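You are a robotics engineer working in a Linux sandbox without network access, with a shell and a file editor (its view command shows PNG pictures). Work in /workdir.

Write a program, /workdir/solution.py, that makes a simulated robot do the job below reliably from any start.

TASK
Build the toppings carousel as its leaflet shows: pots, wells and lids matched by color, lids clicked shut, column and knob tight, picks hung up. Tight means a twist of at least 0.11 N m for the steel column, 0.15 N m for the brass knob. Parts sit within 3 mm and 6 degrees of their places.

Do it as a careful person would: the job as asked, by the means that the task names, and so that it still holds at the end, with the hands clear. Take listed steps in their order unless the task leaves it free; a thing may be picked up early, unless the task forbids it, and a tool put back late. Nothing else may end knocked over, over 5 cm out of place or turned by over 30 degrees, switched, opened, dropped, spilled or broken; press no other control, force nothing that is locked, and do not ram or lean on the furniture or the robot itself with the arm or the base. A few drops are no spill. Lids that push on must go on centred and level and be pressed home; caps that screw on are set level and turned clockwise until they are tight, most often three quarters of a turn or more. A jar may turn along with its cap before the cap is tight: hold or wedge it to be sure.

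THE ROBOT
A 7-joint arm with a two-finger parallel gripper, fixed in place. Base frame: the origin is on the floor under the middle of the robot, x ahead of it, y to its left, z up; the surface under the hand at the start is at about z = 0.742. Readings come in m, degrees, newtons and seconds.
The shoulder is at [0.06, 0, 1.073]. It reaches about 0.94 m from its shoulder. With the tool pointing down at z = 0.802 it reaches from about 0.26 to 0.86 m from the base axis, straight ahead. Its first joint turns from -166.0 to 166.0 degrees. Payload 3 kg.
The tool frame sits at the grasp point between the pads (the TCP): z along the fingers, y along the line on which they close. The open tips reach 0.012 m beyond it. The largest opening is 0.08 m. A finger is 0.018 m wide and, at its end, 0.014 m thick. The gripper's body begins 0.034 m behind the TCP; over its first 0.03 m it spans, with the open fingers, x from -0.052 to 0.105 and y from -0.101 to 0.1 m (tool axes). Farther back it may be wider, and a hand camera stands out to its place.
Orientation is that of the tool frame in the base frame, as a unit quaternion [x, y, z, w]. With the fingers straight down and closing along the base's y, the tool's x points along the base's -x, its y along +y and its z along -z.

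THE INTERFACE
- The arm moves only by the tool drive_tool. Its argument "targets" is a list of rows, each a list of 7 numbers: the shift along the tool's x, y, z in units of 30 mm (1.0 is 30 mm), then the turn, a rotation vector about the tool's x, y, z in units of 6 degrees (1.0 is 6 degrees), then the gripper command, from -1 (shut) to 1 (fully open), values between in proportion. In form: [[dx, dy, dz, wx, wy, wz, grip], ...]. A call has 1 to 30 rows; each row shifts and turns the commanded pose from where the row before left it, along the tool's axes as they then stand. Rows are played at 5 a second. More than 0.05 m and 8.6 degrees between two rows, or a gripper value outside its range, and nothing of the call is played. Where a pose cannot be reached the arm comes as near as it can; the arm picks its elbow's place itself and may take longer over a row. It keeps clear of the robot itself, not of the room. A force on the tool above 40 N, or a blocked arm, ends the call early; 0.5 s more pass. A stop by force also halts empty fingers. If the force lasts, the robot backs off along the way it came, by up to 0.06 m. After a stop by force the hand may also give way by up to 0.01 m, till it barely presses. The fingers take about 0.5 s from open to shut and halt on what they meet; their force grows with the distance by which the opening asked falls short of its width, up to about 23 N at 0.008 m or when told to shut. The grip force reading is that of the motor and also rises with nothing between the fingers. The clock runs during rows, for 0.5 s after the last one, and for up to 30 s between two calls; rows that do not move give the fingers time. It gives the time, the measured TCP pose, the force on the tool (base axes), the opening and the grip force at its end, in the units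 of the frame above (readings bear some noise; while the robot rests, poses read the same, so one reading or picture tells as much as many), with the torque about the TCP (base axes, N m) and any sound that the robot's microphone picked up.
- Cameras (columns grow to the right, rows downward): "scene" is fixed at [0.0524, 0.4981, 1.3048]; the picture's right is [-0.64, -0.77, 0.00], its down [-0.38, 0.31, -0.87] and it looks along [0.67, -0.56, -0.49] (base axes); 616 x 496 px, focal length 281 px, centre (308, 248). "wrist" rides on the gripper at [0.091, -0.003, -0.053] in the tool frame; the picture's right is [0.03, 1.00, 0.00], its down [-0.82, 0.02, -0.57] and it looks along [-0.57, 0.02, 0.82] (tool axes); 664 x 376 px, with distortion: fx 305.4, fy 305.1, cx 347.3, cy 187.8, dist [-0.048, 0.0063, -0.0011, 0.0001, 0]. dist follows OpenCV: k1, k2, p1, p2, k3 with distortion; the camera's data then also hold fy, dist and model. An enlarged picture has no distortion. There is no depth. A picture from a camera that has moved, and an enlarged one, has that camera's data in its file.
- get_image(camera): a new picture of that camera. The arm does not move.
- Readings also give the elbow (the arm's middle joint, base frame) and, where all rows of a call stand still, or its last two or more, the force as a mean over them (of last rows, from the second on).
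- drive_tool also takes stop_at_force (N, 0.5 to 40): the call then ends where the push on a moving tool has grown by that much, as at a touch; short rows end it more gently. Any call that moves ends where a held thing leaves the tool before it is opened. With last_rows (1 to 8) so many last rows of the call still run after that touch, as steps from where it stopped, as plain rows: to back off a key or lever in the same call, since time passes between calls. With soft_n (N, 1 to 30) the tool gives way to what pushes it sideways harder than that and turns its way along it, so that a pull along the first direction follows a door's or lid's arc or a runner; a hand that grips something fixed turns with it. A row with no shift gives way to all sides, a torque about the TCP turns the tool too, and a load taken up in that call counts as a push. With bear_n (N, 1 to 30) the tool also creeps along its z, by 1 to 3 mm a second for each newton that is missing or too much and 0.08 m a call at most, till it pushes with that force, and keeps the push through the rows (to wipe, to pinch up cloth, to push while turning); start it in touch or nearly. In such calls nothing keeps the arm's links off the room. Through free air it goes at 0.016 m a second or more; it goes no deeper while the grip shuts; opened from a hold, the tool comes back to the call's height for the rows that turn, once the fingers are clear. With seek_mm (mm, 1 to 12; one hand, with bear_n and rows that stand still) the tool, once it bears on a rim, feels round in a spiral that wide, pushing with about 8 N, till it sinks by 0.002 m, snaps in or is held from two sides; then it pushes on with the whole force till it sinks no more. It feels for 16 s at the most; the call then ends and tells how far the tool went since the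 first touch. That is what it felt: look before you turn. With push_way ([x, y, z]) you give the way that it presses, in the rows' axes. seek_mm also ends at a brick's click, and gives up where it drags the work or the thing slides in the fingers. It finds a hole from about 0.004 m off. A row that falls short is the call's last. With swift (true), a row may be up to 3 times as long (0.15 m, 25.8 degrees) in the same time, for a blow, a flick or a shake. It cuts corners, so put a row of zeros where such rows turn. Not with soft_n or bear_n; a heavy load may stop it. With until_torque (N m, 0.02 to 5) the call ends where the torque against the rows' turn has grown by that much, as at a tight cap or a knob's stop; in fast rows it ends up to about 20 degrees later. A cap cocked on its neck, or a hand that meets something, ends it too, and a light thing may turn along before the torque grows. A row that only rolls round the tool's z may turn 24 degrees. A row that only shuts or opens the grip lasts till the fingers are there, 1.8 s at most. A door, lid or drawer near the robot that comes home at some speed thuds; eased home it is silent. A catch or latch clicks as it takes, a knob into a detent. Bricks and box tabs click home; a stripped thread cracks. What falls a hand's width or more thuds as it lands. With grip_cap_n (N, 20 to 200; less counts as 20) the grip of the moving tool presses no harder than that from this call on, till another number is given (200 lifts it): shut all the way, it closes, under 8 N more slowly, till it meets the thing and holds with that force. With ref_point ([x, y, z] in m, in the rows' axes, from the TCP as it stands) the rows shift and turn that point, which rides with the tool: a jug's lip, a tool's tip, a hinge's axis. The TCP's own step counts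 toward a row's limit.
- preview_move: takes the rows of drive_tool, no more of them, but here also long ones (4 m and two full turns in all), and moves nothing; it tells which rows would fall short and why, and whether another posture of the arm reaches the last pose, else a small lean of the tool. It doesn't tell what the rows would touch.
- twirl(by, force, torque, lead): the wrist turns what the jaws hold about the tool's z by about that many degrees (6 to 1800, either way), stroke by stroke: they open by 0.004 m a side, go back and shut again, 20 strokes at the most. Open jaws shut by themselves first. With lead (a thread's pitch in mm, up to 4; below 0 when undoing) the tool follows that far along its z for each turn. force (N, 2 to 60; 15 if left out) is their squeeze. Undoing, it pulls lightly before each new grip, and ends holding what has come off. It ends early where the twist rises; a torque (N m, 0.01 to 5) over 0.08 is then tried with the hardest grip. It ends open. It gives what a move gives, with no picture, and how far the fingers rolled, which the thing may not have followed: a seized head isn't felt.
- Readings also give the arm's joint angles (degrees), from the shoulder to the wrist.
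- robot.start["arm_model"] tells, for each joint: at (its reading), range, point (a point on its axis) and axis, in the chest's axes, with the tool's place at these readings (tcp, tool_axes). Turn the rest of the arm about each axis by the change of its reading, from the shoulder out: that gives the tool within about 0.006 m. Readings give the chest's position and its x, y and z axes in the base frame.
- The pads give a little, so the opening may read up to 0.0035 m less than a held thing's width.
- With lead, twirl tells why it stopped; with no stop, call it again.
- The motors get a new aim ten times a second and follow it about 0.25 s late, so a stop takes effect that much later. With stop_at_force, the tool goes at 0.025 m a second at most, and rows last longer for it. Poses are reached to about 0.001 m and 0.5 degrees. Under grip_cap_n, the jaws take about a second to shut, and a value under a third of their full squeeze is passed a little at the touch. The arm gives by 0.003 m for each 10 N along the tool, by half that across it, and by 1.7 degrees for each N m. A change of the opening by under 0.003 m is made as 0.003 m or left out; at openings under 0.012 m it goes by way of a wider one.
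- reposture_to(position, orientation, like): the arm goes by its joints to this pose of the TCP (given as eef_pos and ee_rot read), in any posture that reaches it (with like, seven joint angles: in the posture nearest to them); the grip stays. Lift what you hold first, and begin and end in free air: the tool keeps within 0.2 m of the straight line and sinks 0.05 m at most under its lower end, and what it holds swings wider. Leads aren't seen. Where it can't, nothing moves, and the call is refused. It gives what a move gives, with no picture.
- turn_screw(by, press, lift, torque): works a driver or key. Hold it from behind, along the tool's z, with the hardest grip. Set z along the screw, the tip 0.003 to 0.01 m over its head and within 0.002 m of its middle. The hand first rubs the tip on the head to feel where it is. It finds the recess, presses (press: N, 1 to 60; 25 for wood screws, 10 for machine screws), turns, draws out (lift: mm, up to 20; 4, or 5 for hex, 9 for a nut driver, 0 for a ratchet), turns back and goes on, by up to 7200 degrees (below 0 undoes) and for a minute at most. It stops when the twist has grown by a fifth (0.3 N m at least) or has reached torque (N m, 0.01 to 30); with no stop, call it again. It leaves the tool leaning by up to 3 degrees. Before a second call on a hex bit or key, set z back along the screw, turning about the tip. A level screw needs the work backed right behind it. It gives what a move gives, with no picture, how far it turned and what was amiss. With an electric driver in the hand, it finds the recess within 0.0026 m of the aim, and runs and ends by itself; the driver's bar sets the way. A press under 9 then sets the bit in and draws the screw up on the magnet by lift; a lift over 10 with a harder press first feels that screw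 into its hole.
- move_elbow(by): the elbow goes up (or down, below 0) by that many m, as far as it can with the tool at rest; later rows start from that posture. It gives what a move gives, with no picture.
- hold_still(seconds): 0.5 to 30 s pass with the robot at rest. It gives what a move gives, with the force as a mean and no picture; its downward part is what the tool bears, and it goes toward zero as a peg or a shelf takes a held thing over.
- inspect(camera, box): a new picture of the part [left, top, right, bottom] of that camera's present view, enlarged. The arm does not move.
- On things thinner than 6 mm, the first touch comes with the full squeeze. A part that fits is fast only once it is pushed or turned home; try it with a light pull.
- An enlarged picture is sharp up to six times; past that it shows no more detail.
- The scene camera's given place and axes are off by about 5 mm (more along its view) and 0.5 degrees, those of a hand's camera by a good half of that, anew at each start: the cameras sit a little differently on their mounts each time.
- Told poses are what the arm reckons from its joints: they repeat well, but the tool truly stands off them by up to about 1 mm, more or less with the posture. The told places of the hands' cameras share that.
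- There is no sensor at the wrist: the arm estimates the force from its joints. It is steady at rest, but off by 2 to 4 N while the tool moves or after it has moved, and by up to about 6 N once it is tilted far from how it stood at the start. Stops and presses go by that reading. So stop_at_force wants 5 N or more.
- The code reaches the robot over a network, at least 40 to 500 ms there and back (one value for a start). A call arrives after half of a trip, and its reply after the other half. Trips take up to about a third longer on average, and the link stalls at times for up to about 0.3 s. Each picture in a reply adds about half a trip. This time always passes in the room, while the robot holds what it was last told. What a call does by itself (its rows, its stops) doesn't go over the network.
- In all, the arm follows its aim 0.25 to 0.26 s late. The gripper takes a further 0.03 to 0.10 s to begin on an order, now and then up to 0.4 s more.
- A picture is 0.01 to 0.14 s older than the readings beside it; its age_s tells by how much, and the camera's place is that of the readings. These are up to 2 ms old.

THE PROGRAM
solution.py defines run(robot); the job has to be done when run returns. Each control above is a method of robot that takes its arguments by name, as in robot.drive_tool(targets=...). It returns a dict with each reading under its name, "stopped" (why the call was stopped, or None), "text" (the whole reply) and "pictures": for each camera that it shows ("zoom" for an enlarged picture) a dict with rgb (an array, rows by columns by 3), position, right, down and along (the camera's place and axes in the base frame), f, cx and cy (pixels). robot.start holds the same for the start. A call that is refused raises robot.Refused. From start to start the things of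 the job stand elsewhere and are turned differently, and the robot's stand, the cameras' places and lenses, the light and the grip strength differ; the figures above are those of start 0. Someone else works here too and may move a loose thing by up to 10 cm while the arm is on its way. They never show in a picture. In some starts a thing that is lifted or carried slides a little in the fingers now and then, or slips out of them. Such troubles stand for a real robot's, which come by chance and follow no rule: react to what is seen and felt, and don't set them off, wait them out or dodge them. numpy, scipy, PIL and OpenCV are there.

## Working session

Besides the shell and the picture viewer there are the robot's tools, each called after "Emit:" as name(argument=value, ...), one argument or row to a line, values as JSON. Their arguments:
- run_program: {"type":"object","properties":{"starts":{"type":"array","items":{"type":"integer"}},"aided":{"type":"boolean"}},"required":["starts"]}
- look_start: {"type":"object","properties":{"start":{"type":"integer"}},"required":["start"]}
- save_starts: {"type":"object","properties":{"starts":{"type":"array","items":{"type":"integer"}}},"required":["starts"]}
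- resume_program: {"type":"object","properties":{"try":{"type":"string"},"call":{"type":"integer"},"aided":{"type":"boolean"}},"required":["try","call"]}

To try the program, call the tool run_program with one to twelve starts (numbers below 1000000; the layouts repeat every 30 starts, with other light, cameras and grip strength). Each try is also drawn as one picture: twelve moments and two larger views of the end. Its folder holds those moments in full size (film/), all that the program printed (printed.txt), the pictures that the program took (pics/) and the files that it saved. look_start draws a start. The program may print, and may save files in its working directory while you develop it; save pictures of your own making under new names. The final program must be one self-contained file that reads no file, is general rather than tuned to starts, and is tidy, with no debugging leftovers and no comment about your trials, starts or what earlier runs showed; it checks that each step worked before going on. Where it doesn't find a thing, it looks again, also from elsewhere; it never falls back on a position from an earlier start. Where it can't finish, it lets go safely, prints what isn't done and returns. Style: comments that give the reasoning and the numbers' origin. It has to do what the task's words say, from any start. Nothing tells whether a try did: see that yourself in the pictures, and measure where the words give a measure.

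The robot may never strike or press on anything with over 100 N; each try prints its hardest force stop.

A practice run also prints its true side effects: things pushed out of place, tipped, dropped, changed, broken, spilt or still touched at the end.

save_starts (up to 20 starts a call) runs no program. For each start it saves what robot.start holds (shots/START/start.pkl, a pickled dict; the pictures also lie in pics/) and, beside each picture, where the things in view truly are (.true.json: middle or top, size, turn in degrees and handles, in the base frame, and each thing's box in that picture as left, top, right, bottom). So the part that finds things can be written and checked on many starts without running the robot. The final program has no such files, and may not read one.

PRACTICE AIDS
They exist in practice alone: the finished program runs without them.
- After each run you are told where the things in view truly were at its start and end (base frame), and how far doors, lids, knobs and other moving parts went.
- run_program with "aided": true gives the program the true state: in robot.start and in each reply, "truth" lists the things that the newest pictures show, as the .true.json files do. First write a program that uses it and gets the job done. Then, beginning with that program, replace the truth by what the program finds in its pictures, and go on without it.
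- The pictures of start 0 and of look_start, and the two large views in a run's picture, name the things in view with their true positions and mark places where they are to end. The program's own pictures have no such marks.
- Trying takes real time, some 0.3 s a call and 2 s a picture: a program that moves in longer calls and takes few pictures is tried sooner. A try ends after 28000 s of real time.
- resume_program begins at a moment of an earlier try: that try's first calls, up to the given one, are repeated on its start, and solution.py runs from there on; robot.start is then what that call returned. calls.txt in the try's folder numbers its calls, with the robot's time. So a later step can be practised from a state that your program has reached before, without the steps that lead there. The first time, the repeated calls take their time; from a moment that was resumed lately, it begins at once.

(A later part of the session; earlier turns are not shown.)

View /tmp/sc0.png

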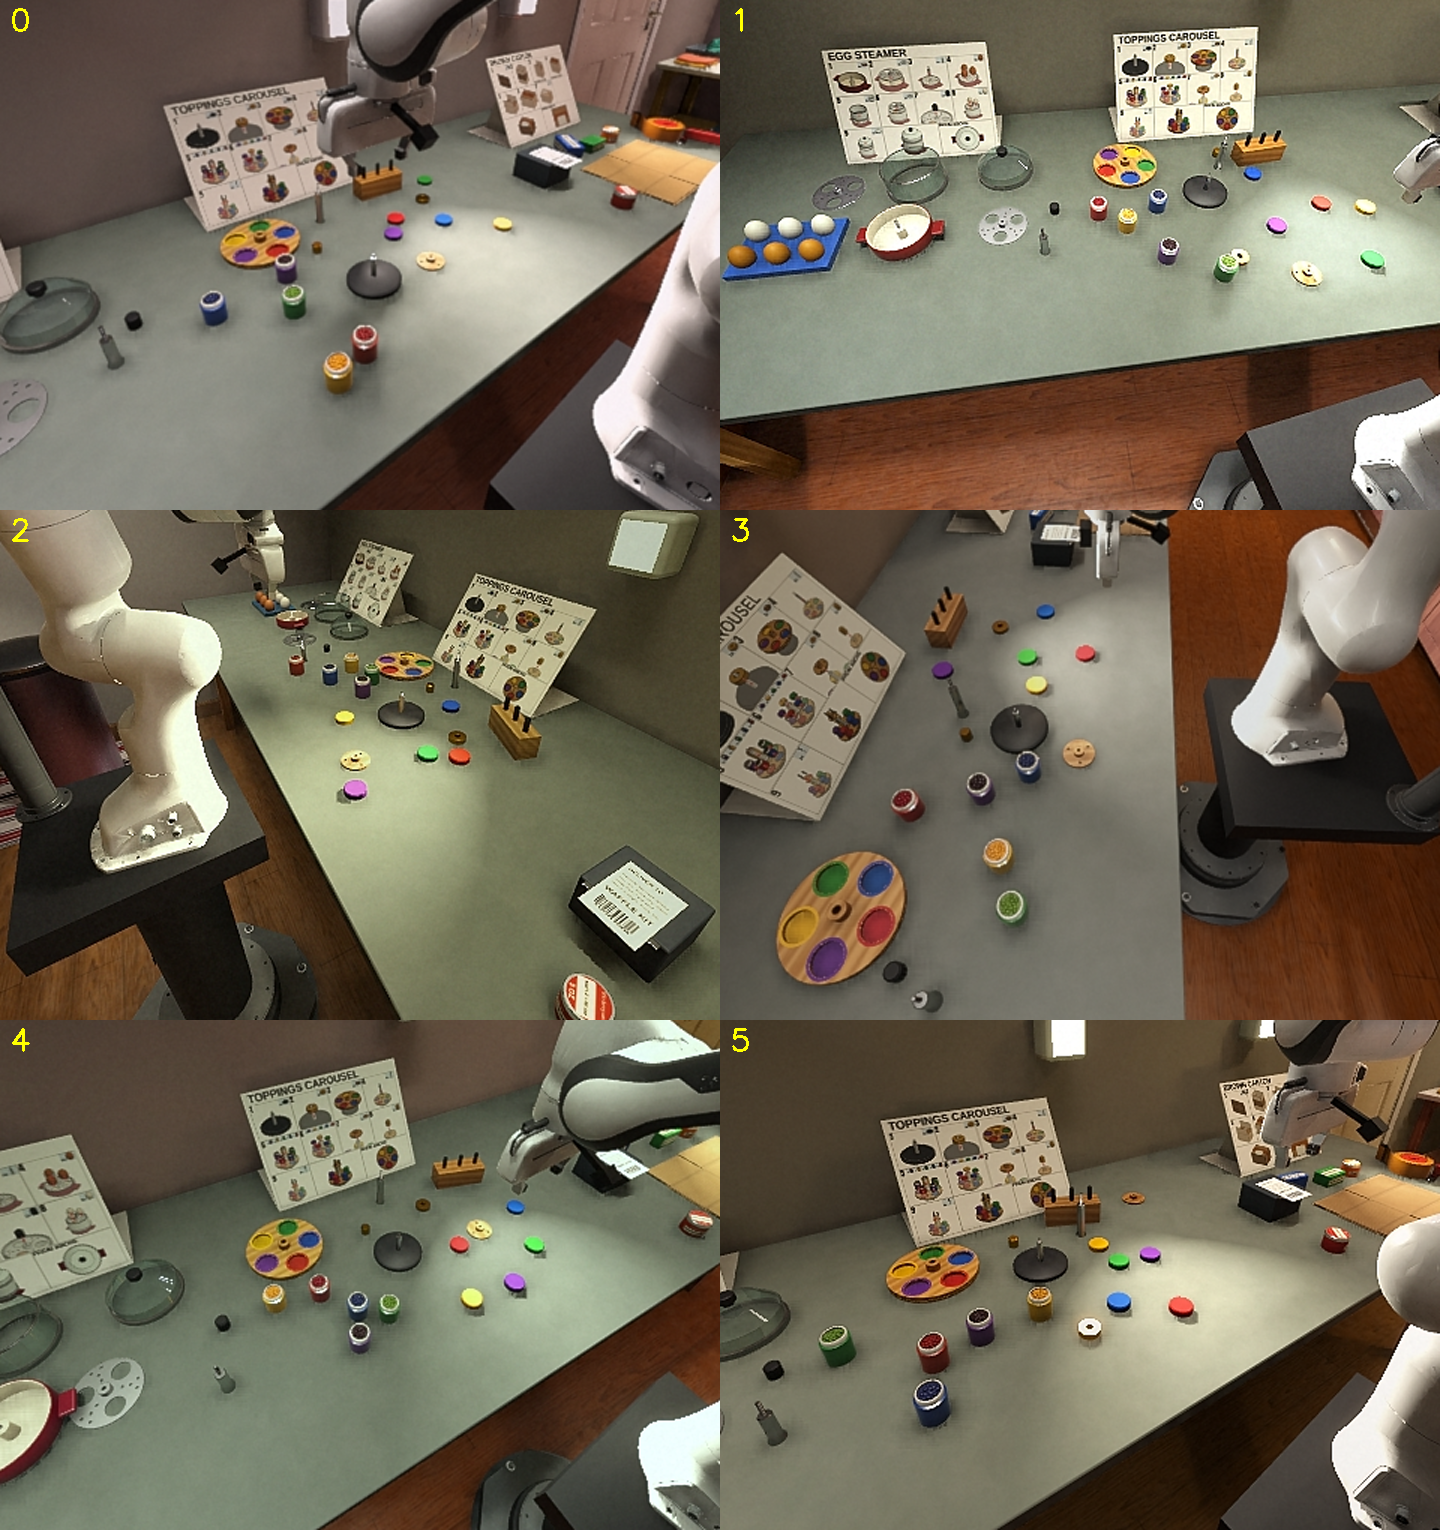

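View /tmp/wr0.png

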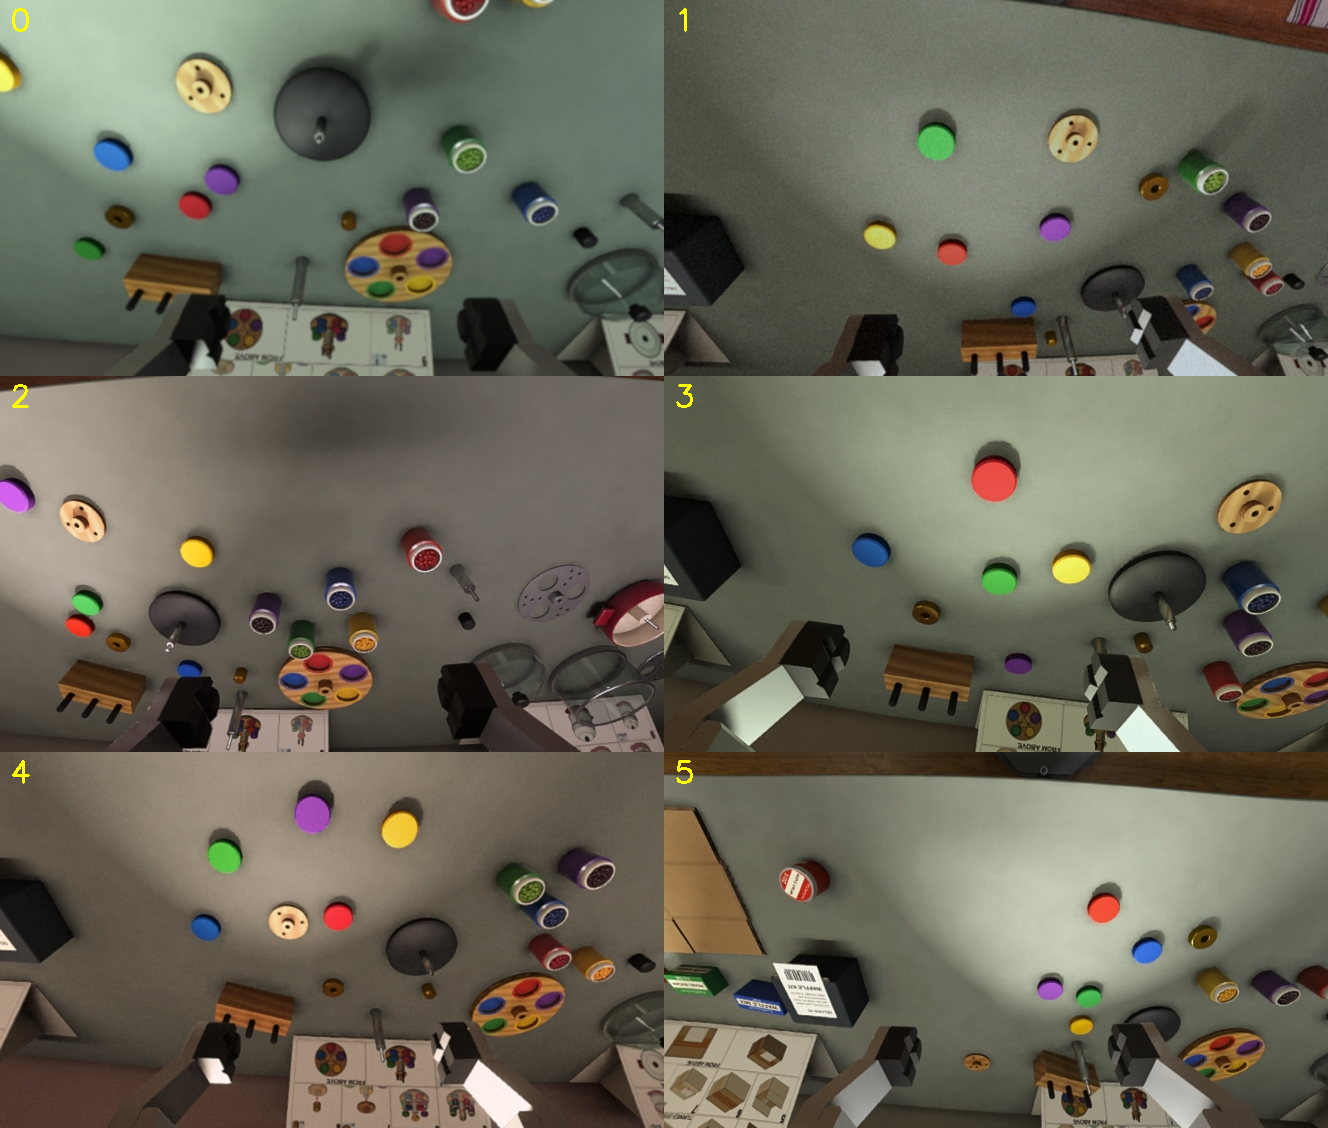

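View /tmp/sc1.png

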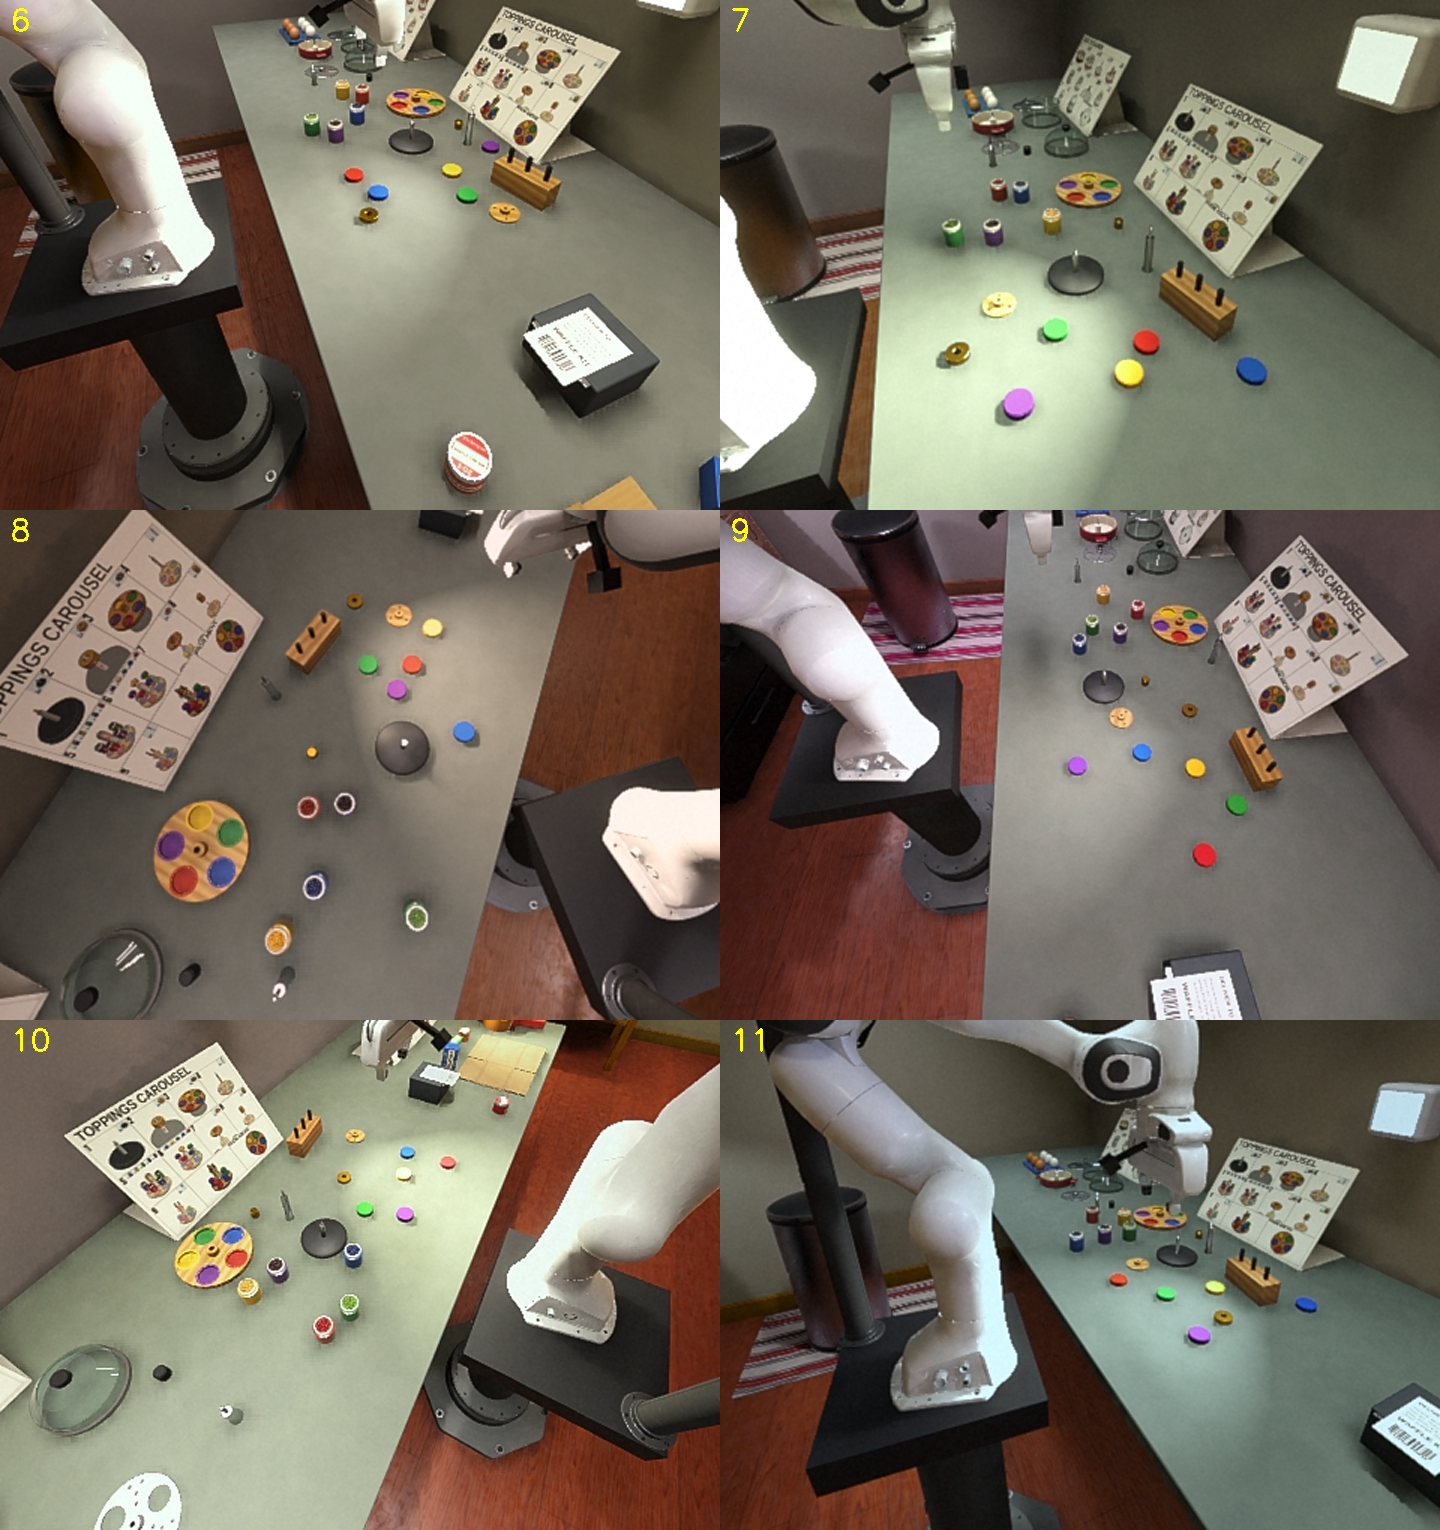

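View /tmp/sc3.png

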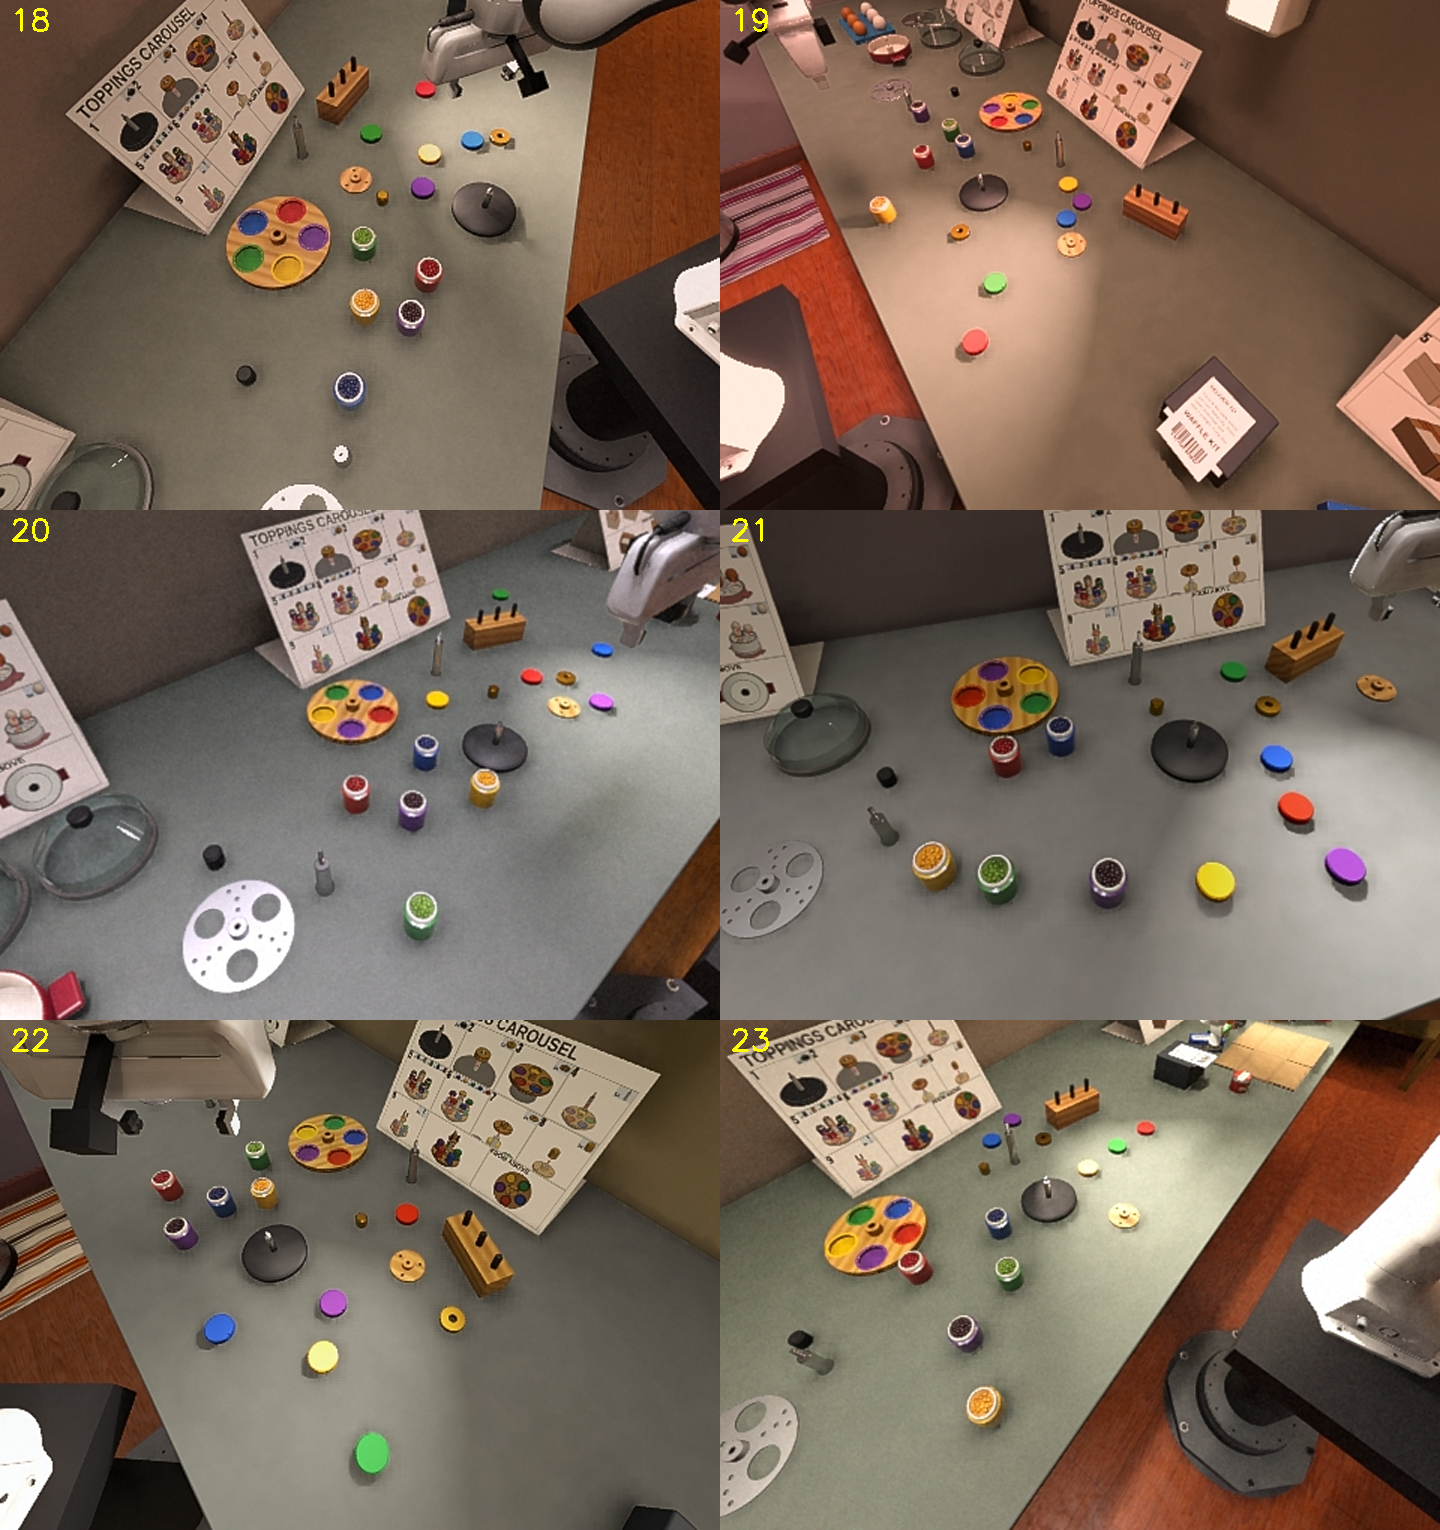

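```bash
cd /workdir && cat > /tmp/lay.py <<'E'
import pickle,cv2,numpy as np,json
ims=[]
for s in range(30):
    d=pickle.load(open(f'shots/{s}/start.pkl','rb'))
    T=json.load(open(f'shots/{s}/pics/000_scene.true.json'))['things']
    im=np.full((230,380,3),255,np.uint8)
    P=lambda x,y:(int(190-y*200),int(215-x*200))
    cv2.circle(im,P(0.06,0),int(.80*200),(200,200,200))
    cv2.circle(im,P(0.06,0),int(.2*200),(200,200,200))
    for t in T:
        n=t['name'];c=(0,0,0)
        for k,v in dict(red=(0,0,255),blue=(255,0,0),green=(0,180,0),yellow=(0,220,220),purple=(200,0,200),brass=(0,120,180),bamboo=(100,170,230),hanger=(100,170,230),steel=(130,130,130)).items():
            if k in n:c=v
        cv2.circle(im,P(*t['centre'][:2]),max(1,int(t['size'][0]*100)),c,-1 if 'lid' not in n else 1)
    cv2.drawMarker(im,P(*d['eef_pos'][:2]),(0,0,0),0,6)
    cv2.putText(im,str(s),(10,30),0,1,(0,0,0),2)
    ims.append(im)
    far=sorted([(round(float(np.hypot(t['centre'][0]-.06,t['centre'][1])),3),t['name']) for t in T])
    w=d['pictures']['wrist']
    print(s,far[-2:],far[0],[t['size'][1] for t in T if 'bamboo' in t['name']],d['ee_rot'],np.round(w['position']-d['eef_pos'],3),np.round(w['along'],2))
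cv2.imwrite('/tmp/lay.png',np.vstack([np.hstack(ims[i:i+5]) for i in range(0,30,5)]))
E
python3 /tmp/lay.py
```

```text
0 [(0.759, 'fruit pick'), (0.763, 'fruit pick')] (0.409, 'red topping pot') [0.17] [0.0, 1.0, 0.0, 0.0] [-0.091 -0.004  0.054] [ 0.58  0.02 -0.82]
1 [(0.754, 'brass knob'), (0.797, 'bamboo turntable')] (0.343, 'pick hanger') [0.175] [-0.001, 1.0, 0.0, 0.0] [-0.088 -0.004  0.049] [ 0.51  0.04 -0.86]
2 [(0.773, 'steel column'), (0.774, 'bamboo turntable')] (0.347, 'pick hanger') [0.188] [-0.001, 1.0, -0.001, 0.0] [-0.089  0.005  0.051] [ 0.51 -0.04 -0.86]
3 [(0.802, 'fruit pick'), (0.829, 'bamboo turntable')] (0.396, 'pick hanger') [0.185] [0.003, 1.0, 0.003, 0.0] [-0.086  0.002  0.049] [ 0.63 -0.01 -0.78]
4 [(0.779, 'steel column'), (0.839, 'bamboo turntable')] (0.543, 'green topping pot') [0.178] [-0.002, 1.0, -0.001, 0.003] [-0.09  -0.001  0.05 ] [ 0.59 -0.04 -0.81]
5 [(0.827, 'green topping pot'), (0.834, 'bamboo turntable')] (0.381, 'red pot lid') [0.186] [0.0, 1.0, 0.0, 0.0] [-0.086 -0.001  0.052] [ 0.51 -0.07 -0.86]
6 [(0.787, 'brass knob'), (0.813, 'bamboo turntable')] (0.383, 'brass ring') [0.184] [-0.001, 1.0, 0.0, -0.001] [-0.088 -0.004  0.054] [ 0.51  0.   -0.86]
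7 [(0.724, 'blue pot lid'), (0.768, 'bamboo turntable')] (0.276, 'brass ring') [0.174] [0.0, 1.0, 0.0, 0.0] [-0.091  0.001  0.053] [ 0.63  0.03 -0.78]
8 [(0.779, 'steel column'), (0.842, 'bamboo turntable')] (0.384, 'blue pot lid') [0.172] [0.0, 1.0, 0.0, 0.0] [-0.086  0.005  0.051] [ 0.52  0.03 -0.85]
9 [(0.804, 'bamboo turntable'), (0.806, 'steel column')] (0.49, 'carousel base') [0.168] [0.0, 1.0, 0.0, 0.0] [-0.085 -0.     0.052] [ 0.59  0.03 -0.81]
10 [(0.743, 'fruit pick'), (0.76, 'fruit pick')] (0.415, 'red pot lid') [0.173] [0.002, 1.0, -0.001, 0.0] [-0.091  0.001  0.053] [ 0.51 -0.01 -0.86]
11 [(0.77, 'brass knob'), (0.816, 'bamboo turntable')] (0.401, 'red pot lid') [0.181] [-0.001, 1.0, 0.0, 0.0] [-0.092  0.005  0.056] [ 0.56 -0.01 -0.83]
12 [(0.755, 'steel column'), (0.843, 'bamboo turntable')] (0.397, 'red pot lid') [0.189] [0.0, 1.0, 0.0, 0.0] [-0.086  0.004  0.051] [ 0.58 -0.   -0.81]
13 [(0.742, 'brass knob'), (0.805, 'bamboo turntable')] (0.302, 'pick hanger') [0.173] [-0.001, 1.0, 0.0, 0.0] [-0.091 -0.004  0.049] [ 0.61 -0.05 -0.79]
14 [(0.78, 'brass knob'), (0.813, 'bamboo turntable')] (0.341, 'red pot lid') [0.185] [0.0, 1.0, 0.0, 0.0] [-0.088  0.003  0.051] [ 0.62 -0.06 -0.78]
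15 [(0.702, 'red pot lid'), (0.865, 'bamboo turntable')] (0.416, 'blue pot lid') [0.172] [0.0, 1.0, 0.0, 0.0] [-0.092 -0.001  0.055] [ 0.51  0.04 -0.86]
16 [(0.776, 'brass knob'), (0.861, 'bamboo turntable')] (0.411, 'blue pot lid') [0.167] [0.0, 1.0, 0.0, 0.0] [-0.087  0.004  0.05 ] [ 0.52 -0.02 -0.85]
17 [(0.825, 'blue topping pot'), (0.866, 'bamboo turntable')] (0.29, 'blue pot lid') [0.186] [0.001, 1.0, 0.0, 0.0] [-0.09   0.002  0.052] [ 0.53 -0.02 -0.85]
18 [(0.818, 'fruit pick'), (0.826, 'fruit pick')] (0.421, 'carousel base') [0.188] [-0.001, 1.0, 0.0, 0.0] [-0.087 -0.006  0.054] [ 0.61 -0.01 -0.79]
19 [(0.82, 'fruit pick'), (0.853, 'bamboo turntable')] (0.378, 'red pot lid') [0.173] [0.0, 1.0, 0.0, 0.0] [-0.086  0.002  0.05 ] [ 0.56 -0.02 -0.83]
20 [(0.718, 'fruit pick'), (0.754, 'bamboo turntable')] (0.466, 'pick hanger') [0.166] [-0.001, 1.0, 0.0, -0.001] [-0.091 -0.004  0.054] [ 0.52 -0.   -0.85]
21 [(0.786, 'red topping pot'), (0.893, 'bamboo turntable')] (0.426, 'red pot lid') [0.185] [0.0, 1.0, 0.0, 0.0] [-0.084  0.006  0.05 ] [ 0.57  0.03 -0.82]
22 [(0.744, 'fruit pick'), (0.762, 'steel column')] (0.32, 'blue pot lid') [0.176] [0.001, 1.0, 0.0, 0.0] [-0.091 -0.     0.054] [ 0.53 -0.01 -0.85]
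23 [(0.796, 'blue pot lid'), (0.869, 'bamboo turntable')] (0.413, 'pick hanger') [0.182] [-0.001, 1.0, 0.0, 0.0] [-0.088  0.001  0.052] [ 0.6  -0.02 -0.8 ]
24 [(0.735, 'fruit pick'), (0.81, 'bamboo turntable')] (0.304, 'brass ring') [0.192] [-0.001, 1.0, 0.0, 0.0] [-0.09   0.005  0.054] [ 0.59 -0.05 -0.81]
25 [(0.841, 'blue pot lid'), (0.883, 'bamboo turntable')] (0.477, 'blue topping pot') [0.187] [0.0, 1.0, 0.0, 0.0] [-0.095 -0.006  0.055] [ 0.54 -0.06 -0.84]
26 [(0.801, 'bamboo turntable'), (0.813, 'brass knob')] (0.41, 'red pot lid') [0.185] [0.0, 1.0, 0.0, 0.0] [-0.092  0.002  0.051] [ 0.56  0.06 -0.83]
27 [(0.856, 'steel column'), (0.867, 'bamboo turntable')] (0.426, 'red pot lid') [0.169] [0.0, 1.0, -0.001, 0.0] [-0.089 -0.002  0.055] [ 0.57  0.05 -0.82]
28 [(0.775, 'fruit pick'), (0.88, 'bamboo turntable')] (0.312, 'red pot lid') [0.191] [0.0, 1.0, 0.0, 0.0] [-0.093  0.001  0.053] [ 0.55 -0.   -0.84]
29 [(0.776, 'purple topping pot'), (0.875, 'bamboo turntable')] (0.399, 'brass ring') [0.185] [0.0, 1.0, 0.0, 0.0] [-0.09   0.002  0.054] [ 0.54  0.02 -0.84]
```

View /tmp/lay.png

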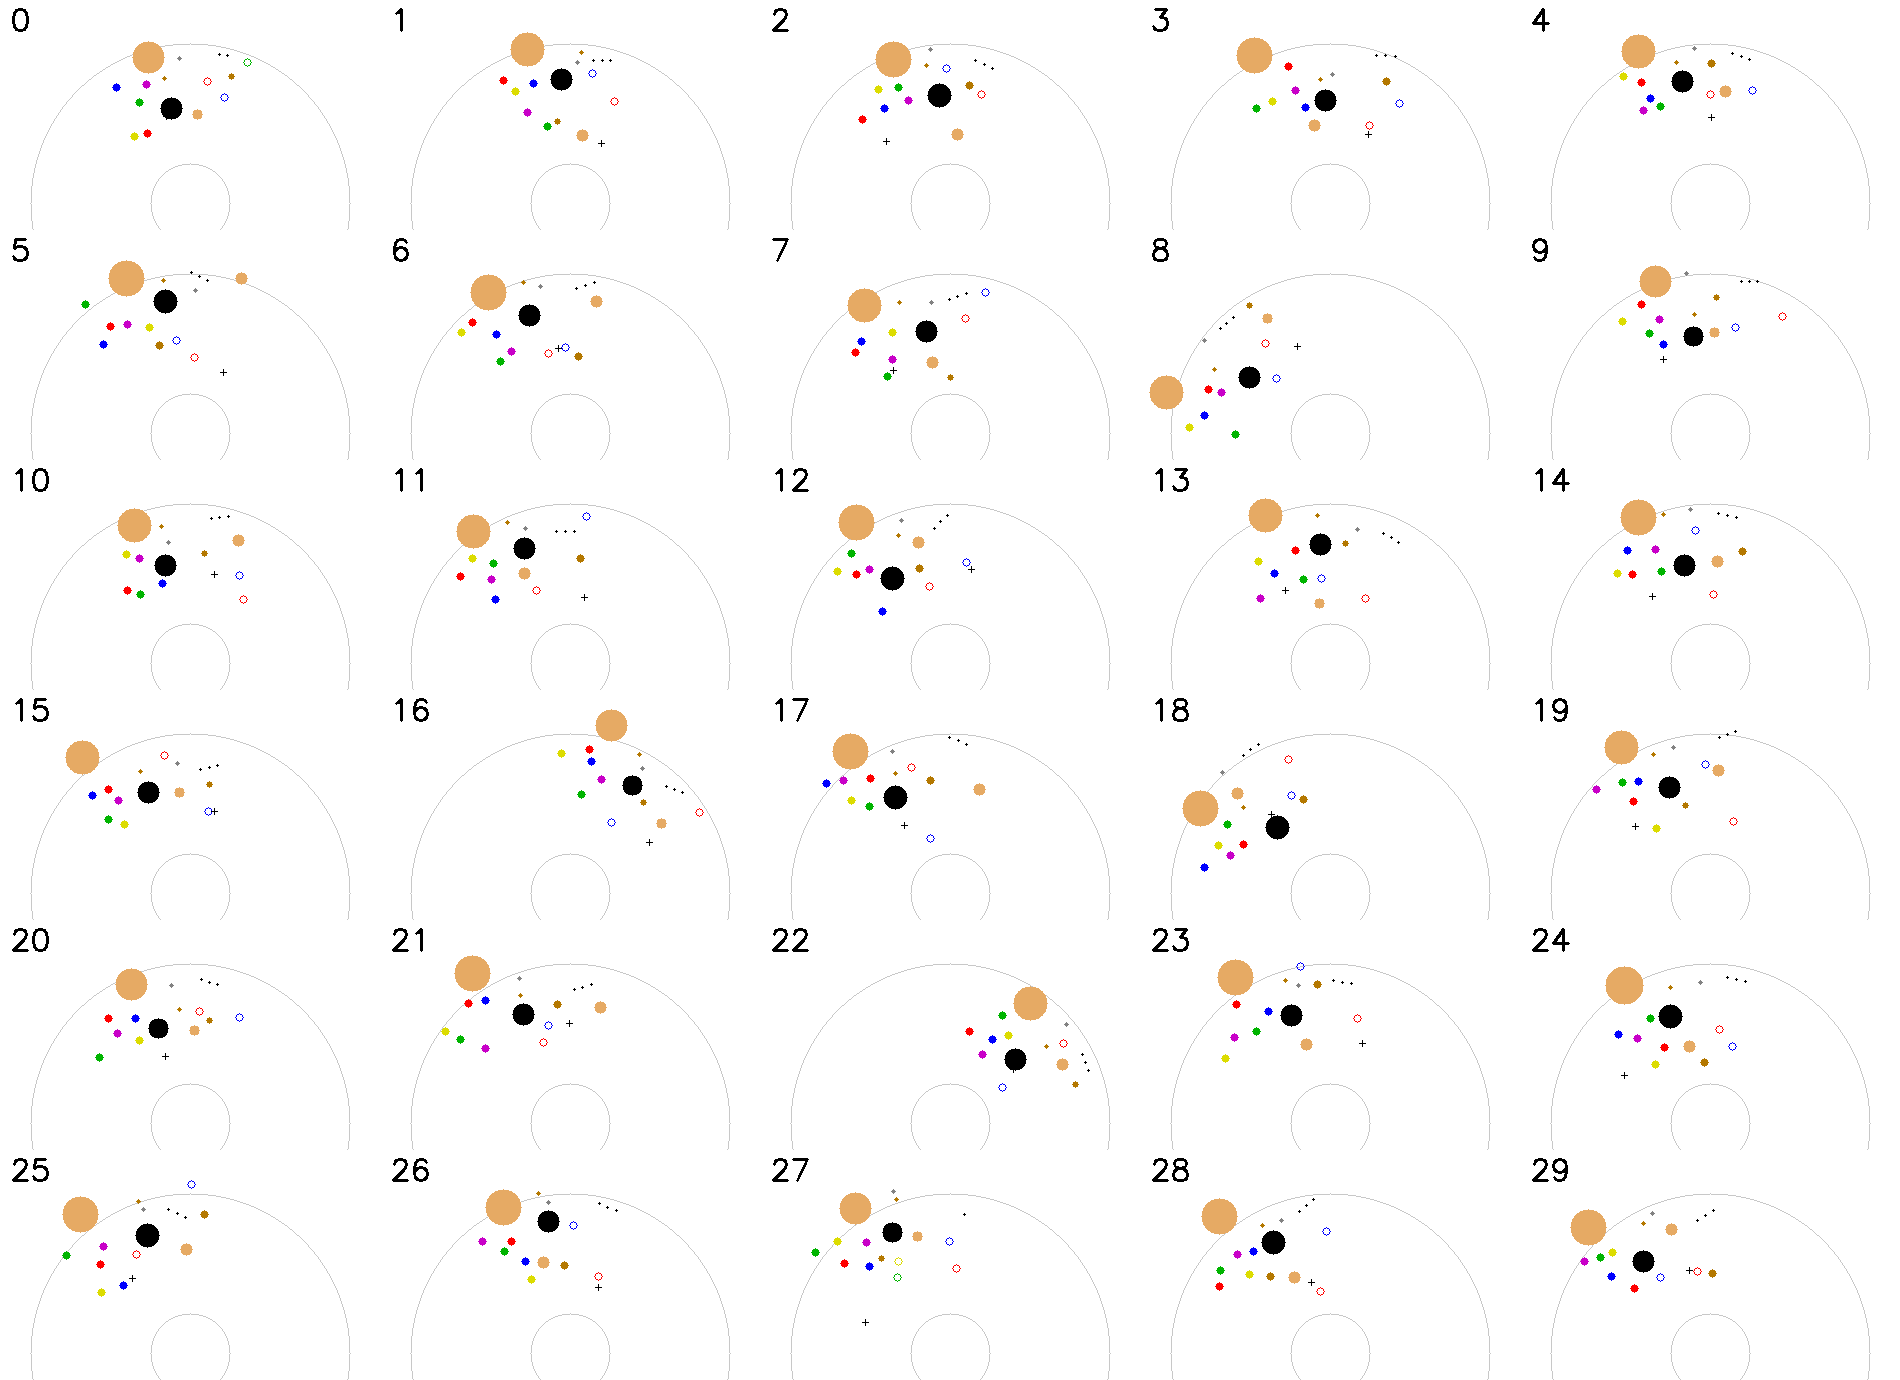

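```bash
mkdir -p /workdir/dev && cd /workdir && cat > dev/lib0.py <<'E'
import numpy as np, cv2, pickle, time
from scipy.spatial.transform import Rotation as Rot
def unit(v):
    v=np.asarray(v,float); return v/np.linalg.norm(v)
R_DOWN=np.diag([-1.,1,-1])
def ori(yaw,pitch=0,roll=0):
    return Rot.from_euler('z',yaw,degrees=True).as_matrix()@Rot.from_euler('y',-pitch,degrees=True).as_matrix()@R_DOWN@Rot.from_euler('z',roll,degrees=True).as_matrix()
class Arm:
    def __init__(s,robot):
        s.r=robot; s.last=robot.start; s.grip=1
        s.sync()
    def sync(s):
        s.p=np.array(s.last['eef_pos'],float); s.R=Rot.from_quat(s.last['ee_rot']).as_matrix()
    def rows(s,p,R,step=.04,ang=8):
        rv=Rot.from_matrix(s.R.T@R).as_rotvec()
        n=int(max(1,np.ceil(np.linalg.norm(p-s.p)/step),np.ceil(np.degrees(np.linalg.norm(rv))/ang)))
        out=[];Rc=s.R
        for i in range(n):
            d=Rc.T@(p-s.p)/n
            out.append([*(d/.03),*(np.degrees(rv/n)/6),s.grip]); Rc=Rc@Rot.from_rotvec(rv/n).as_matrix()
        return [[float(x) for x in r] for r in out]
    def go(s,p,R=None,step=.04,**k):
        R=s.R if R is None else R; p=np.array(p,float)
        rows=s.rows(p,R,step)
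        for i in range(0,len(rows),30):
            s.last=s.r.drive_tool(targets=rows[i:i+30],**k)
        s.sync()
        return s.last
E
cat dev/lib0.py > solution.py; cat >> solution.py <<'E'
def run(robot):
    a=Arm(robot)
    print(robot.start.keys(), [x for x in dir(robot) if not x.startswith('_')])
    print(robot.start.get('truth'))
    t=time.time()
    r=a.go([.66,.08,1.03],ori(0,25)); print(r['text'],r.keys(),r['pictures'].keys(),time.time()-t)
    r=robot.get_image(camera='wrist'); print(r['text'],time.time()-t)
    for box in ([130,0,530,300],[130,0,330,150],[330,0,530,150],[130,120,330,270],[330,120,530,270]):
        r=robot.inspect(camera='wrist',box=box); print(r['text'],{k:(v if k!='rgb' else v.shape) for k,v in r['pictures']['zoom'].items()},time.time()-t)
    a.go([.45,-.1,1.03],ori(0,0))
    r=robot.inspect(camera='scene',box=[160,165,300,280]); print(r['text'],{k:(v if k!='rgb' else v.shape) for k,v in r['pictures']['zoom'].items()},time.time()-t)
    print(robot.preview_move(targets=a.rows(np.array([.95,0,.77]),ori(0,0),step=.5))['text'])
E
```

```text
(no output)
```

Emit:
run_program(
  starts=[0],
  aided=true,
)

```text
start 0: the program ran to its end; ended at 6 s after 10 calls; force stops 0; side effects: none; picture: runs/003_start0/film.png
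truly, at the start (base frame, m): carousel base middle [0.535, 0.091, 0.775], turned -80.0 degrees; brass ring middle [0.693, -0.206, 0.747], turned 169.0 degrees; bamboo turntable middle [0.786, 0.208, 0.757], turned -78.0 degrees; pick hanger middle [0.503, -0.038, 0.749], turned 35.0 degrees; red topping pot middle [0.409, 0.214, 0.765], turned -74.0 degrees; blue topping pot middle [0.638, 0.37, 0.765], turned 112.0 degrees; green topping pot middle [0.561, 0.254, 0.765], turned -139.0 degrees; yellow topping pot middle [0.393, 0.277, 0.765], turned -166.0 degrees; purple topping pot middle [0.651, 0.219, 0.765], turned 62.0 degrees; fruit pick middle [0.805, -0.147, 0.788], turned -136.0 degrees; fruit pick middle [0.799, -0.189, 0.788], turned 127.0 degrees; steel column middle [0.782, 0.054, 0.794], turned 98.0 degrees; brass knob middle [0.685, 0.126, 0.753], turned 54.0 degrees; red pot lid middle [0.668, -0.088, 0.748], turned 44.0 degrees; blue pot lid middle [0.589, -0.173, 0.748], turned 33.0 degrees; green pot lid middle [0.762, -0.285, 0.748], turned 107.0 degrees
truly, at the end (base frame, m): carousel base middle [0.535, 0.091, 0.775], turned -80.0 degrees; brass ring middle [0.693, -0.206, 0.747], turned 169.0 degrees; bamboo turntable middle [0.786, 0.208, 0.757], turned -78.0 degrees; pick hanger middle [0.503, -0.038, 0.749], turned 35.0 degrees; red topping pot middle [0.409, 0.214, 0.765], turned -74.0 degrees; blue topping pot middle [0.638, 0.37, 0.765], turned 112.0 degrees; green topping pot middle [0.561, 0.254, 0.765], turned -139.0 degrees; yellow topping pot middle [0.393, 0.277, 0.765], turned -166.0 degrees; purple topping pot middle [0.651, 0.219, 0.765], turned 62.0 degrees; fruit pick middle [0.811, -0.105, 0.788], turned 75.0 degrees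; fruit pick middle [0.805, -0.147, 0.788], turned -136.0 degrees; fruit pick middle [0.799, -0.189, 0.788], turned 127.0 degrees; steel column middle [0.782, 0.054, 0.794], turned 98.0 degrees; brass knob middle [0.685, 0.126, 0.753], turned 54.0 degrees; red pot lid middle [0.668, -0.088, 0.748], turned 44.0 degrees; blue pot lid middle [0.589, -0.173, 0.748], turned 33.0 degrees
s allow a turn about the tool's z of: [100.0, -220.0]
chest position: [0.0002, -0.0, 1.073]
chest axes: [[1.0, 0.0, -0.0002], [0.0, 1.0, 0.0], [0.0002, 0.0, 1.0]] dict_keys(['stopped', 'text', 'time_s', 'eef_pos', 'ee_rot', 'wrist_force', 'torque', 'width', 'gripper_force', 'joint angles', 'elbow', "joints allow a turn about the tool's z of", 'chest position', 'chest axes', 'truth', 'pictures']) dict_keys([]) 0.78102707862854
taken 1.2831363677978516
1.21 times; it has an f, cx and cy of its own {'position': array([0.5555, 0.076 , 1.0404]), 'right': array([-0.0292,  0.9996, -0.0056]), 'down': array([0.4995, 0.0194, 0.8661]), 'along': array([ 0.8658,  0.0225, -0.4998]), 'f': 369.5, 'cx': 354.5, 'cy': 236.1, 'age_s': 0.045, 'rgb': (377, 664, 3)} 1.704402208328247
2.39 times; it has an f, cx and cy of its own {'position': array([0.5554, 0.076 , 1.0404]), 'right': array([-0.0292,  0.9996, -0.0056]), 'down': array([0.4992, 0.0194, 0.8663]), 'along': array([ 0.866 ,  0.0225, -0.4995]), 'f': 730.7, 'cx': 623.1, 'cy': 467.1, 'age_s': 0.041, 'rgb': (377, 664, 3)} 2.1076273918151855
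2.41 times; it has an f, cx and cy of its own {'position': array([0.5554, 0.0761, 1.0404]), 'right': array([-0.0293,  0.9996, -0.0056]), 'down': array([0.499 , 0.0194, 0.8663]), 'along': array([ 0.8661,  0.0226, -0.4993]), 'f': 736.6, 'cx': 125.4, 'cy': 467.8, 'age_s': 0.047, 'rgb': (377, 664, 3)} 2.529618978500366
2.44 times; it has an f, cx and cy of its own {'position': array([0.5554, 0.0761, 1.0405]), 'right': array([-0.0293,  0.9996, -0.0056]), 'down': array([0.499 , 0.0194, 0.8664]), 'along': array([ 0.8661,  0.0226, -0.4993]), 'f': 745.6, 'cx': 625.9, 'cy': 169.4, 'age_s': 0.043, 'rgb': (377, 664, 3)} 2.9493460655212402
2.46 times; it has an f, cx and cy of its own {'position': array([0.5554, 0.0761, 1.0405]), 'right': array([-0.0293,  0.9996, -0.0055]), 'down': array([0.499 , 0.0194, 0.8664]), 'along': array([ 0.8661,  0.0226, -0.4993]), 'f': 750.9, 'cx': 123.9, 'cy': 169.6, 'age_s': 0.025, 'rgb': (377, 664, 3)} 3.362764835357666
4.31 times; it has an f, cx and cy of its own {'position': array([0.0524, 0.4981, 1.3048]), 'right': array([-0.6415, -0.7671,  0.    ]), 'down': array([-0.3756,  0.3141, -0.8719]), 'along': array([ 0.6689, -0.5593, -0.4896]), 'f': 1210.6, 'cx': 644.4, 'cy': 358.0, 'age_s': 0.087, 'rgb': (496, 616, 3)} 4.80259370803833
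would fall short: row 2 (row 2: the arm is stretched; short by 0.096 m and 0.0 degrees; no clear posture reaches the last pose from here)
```

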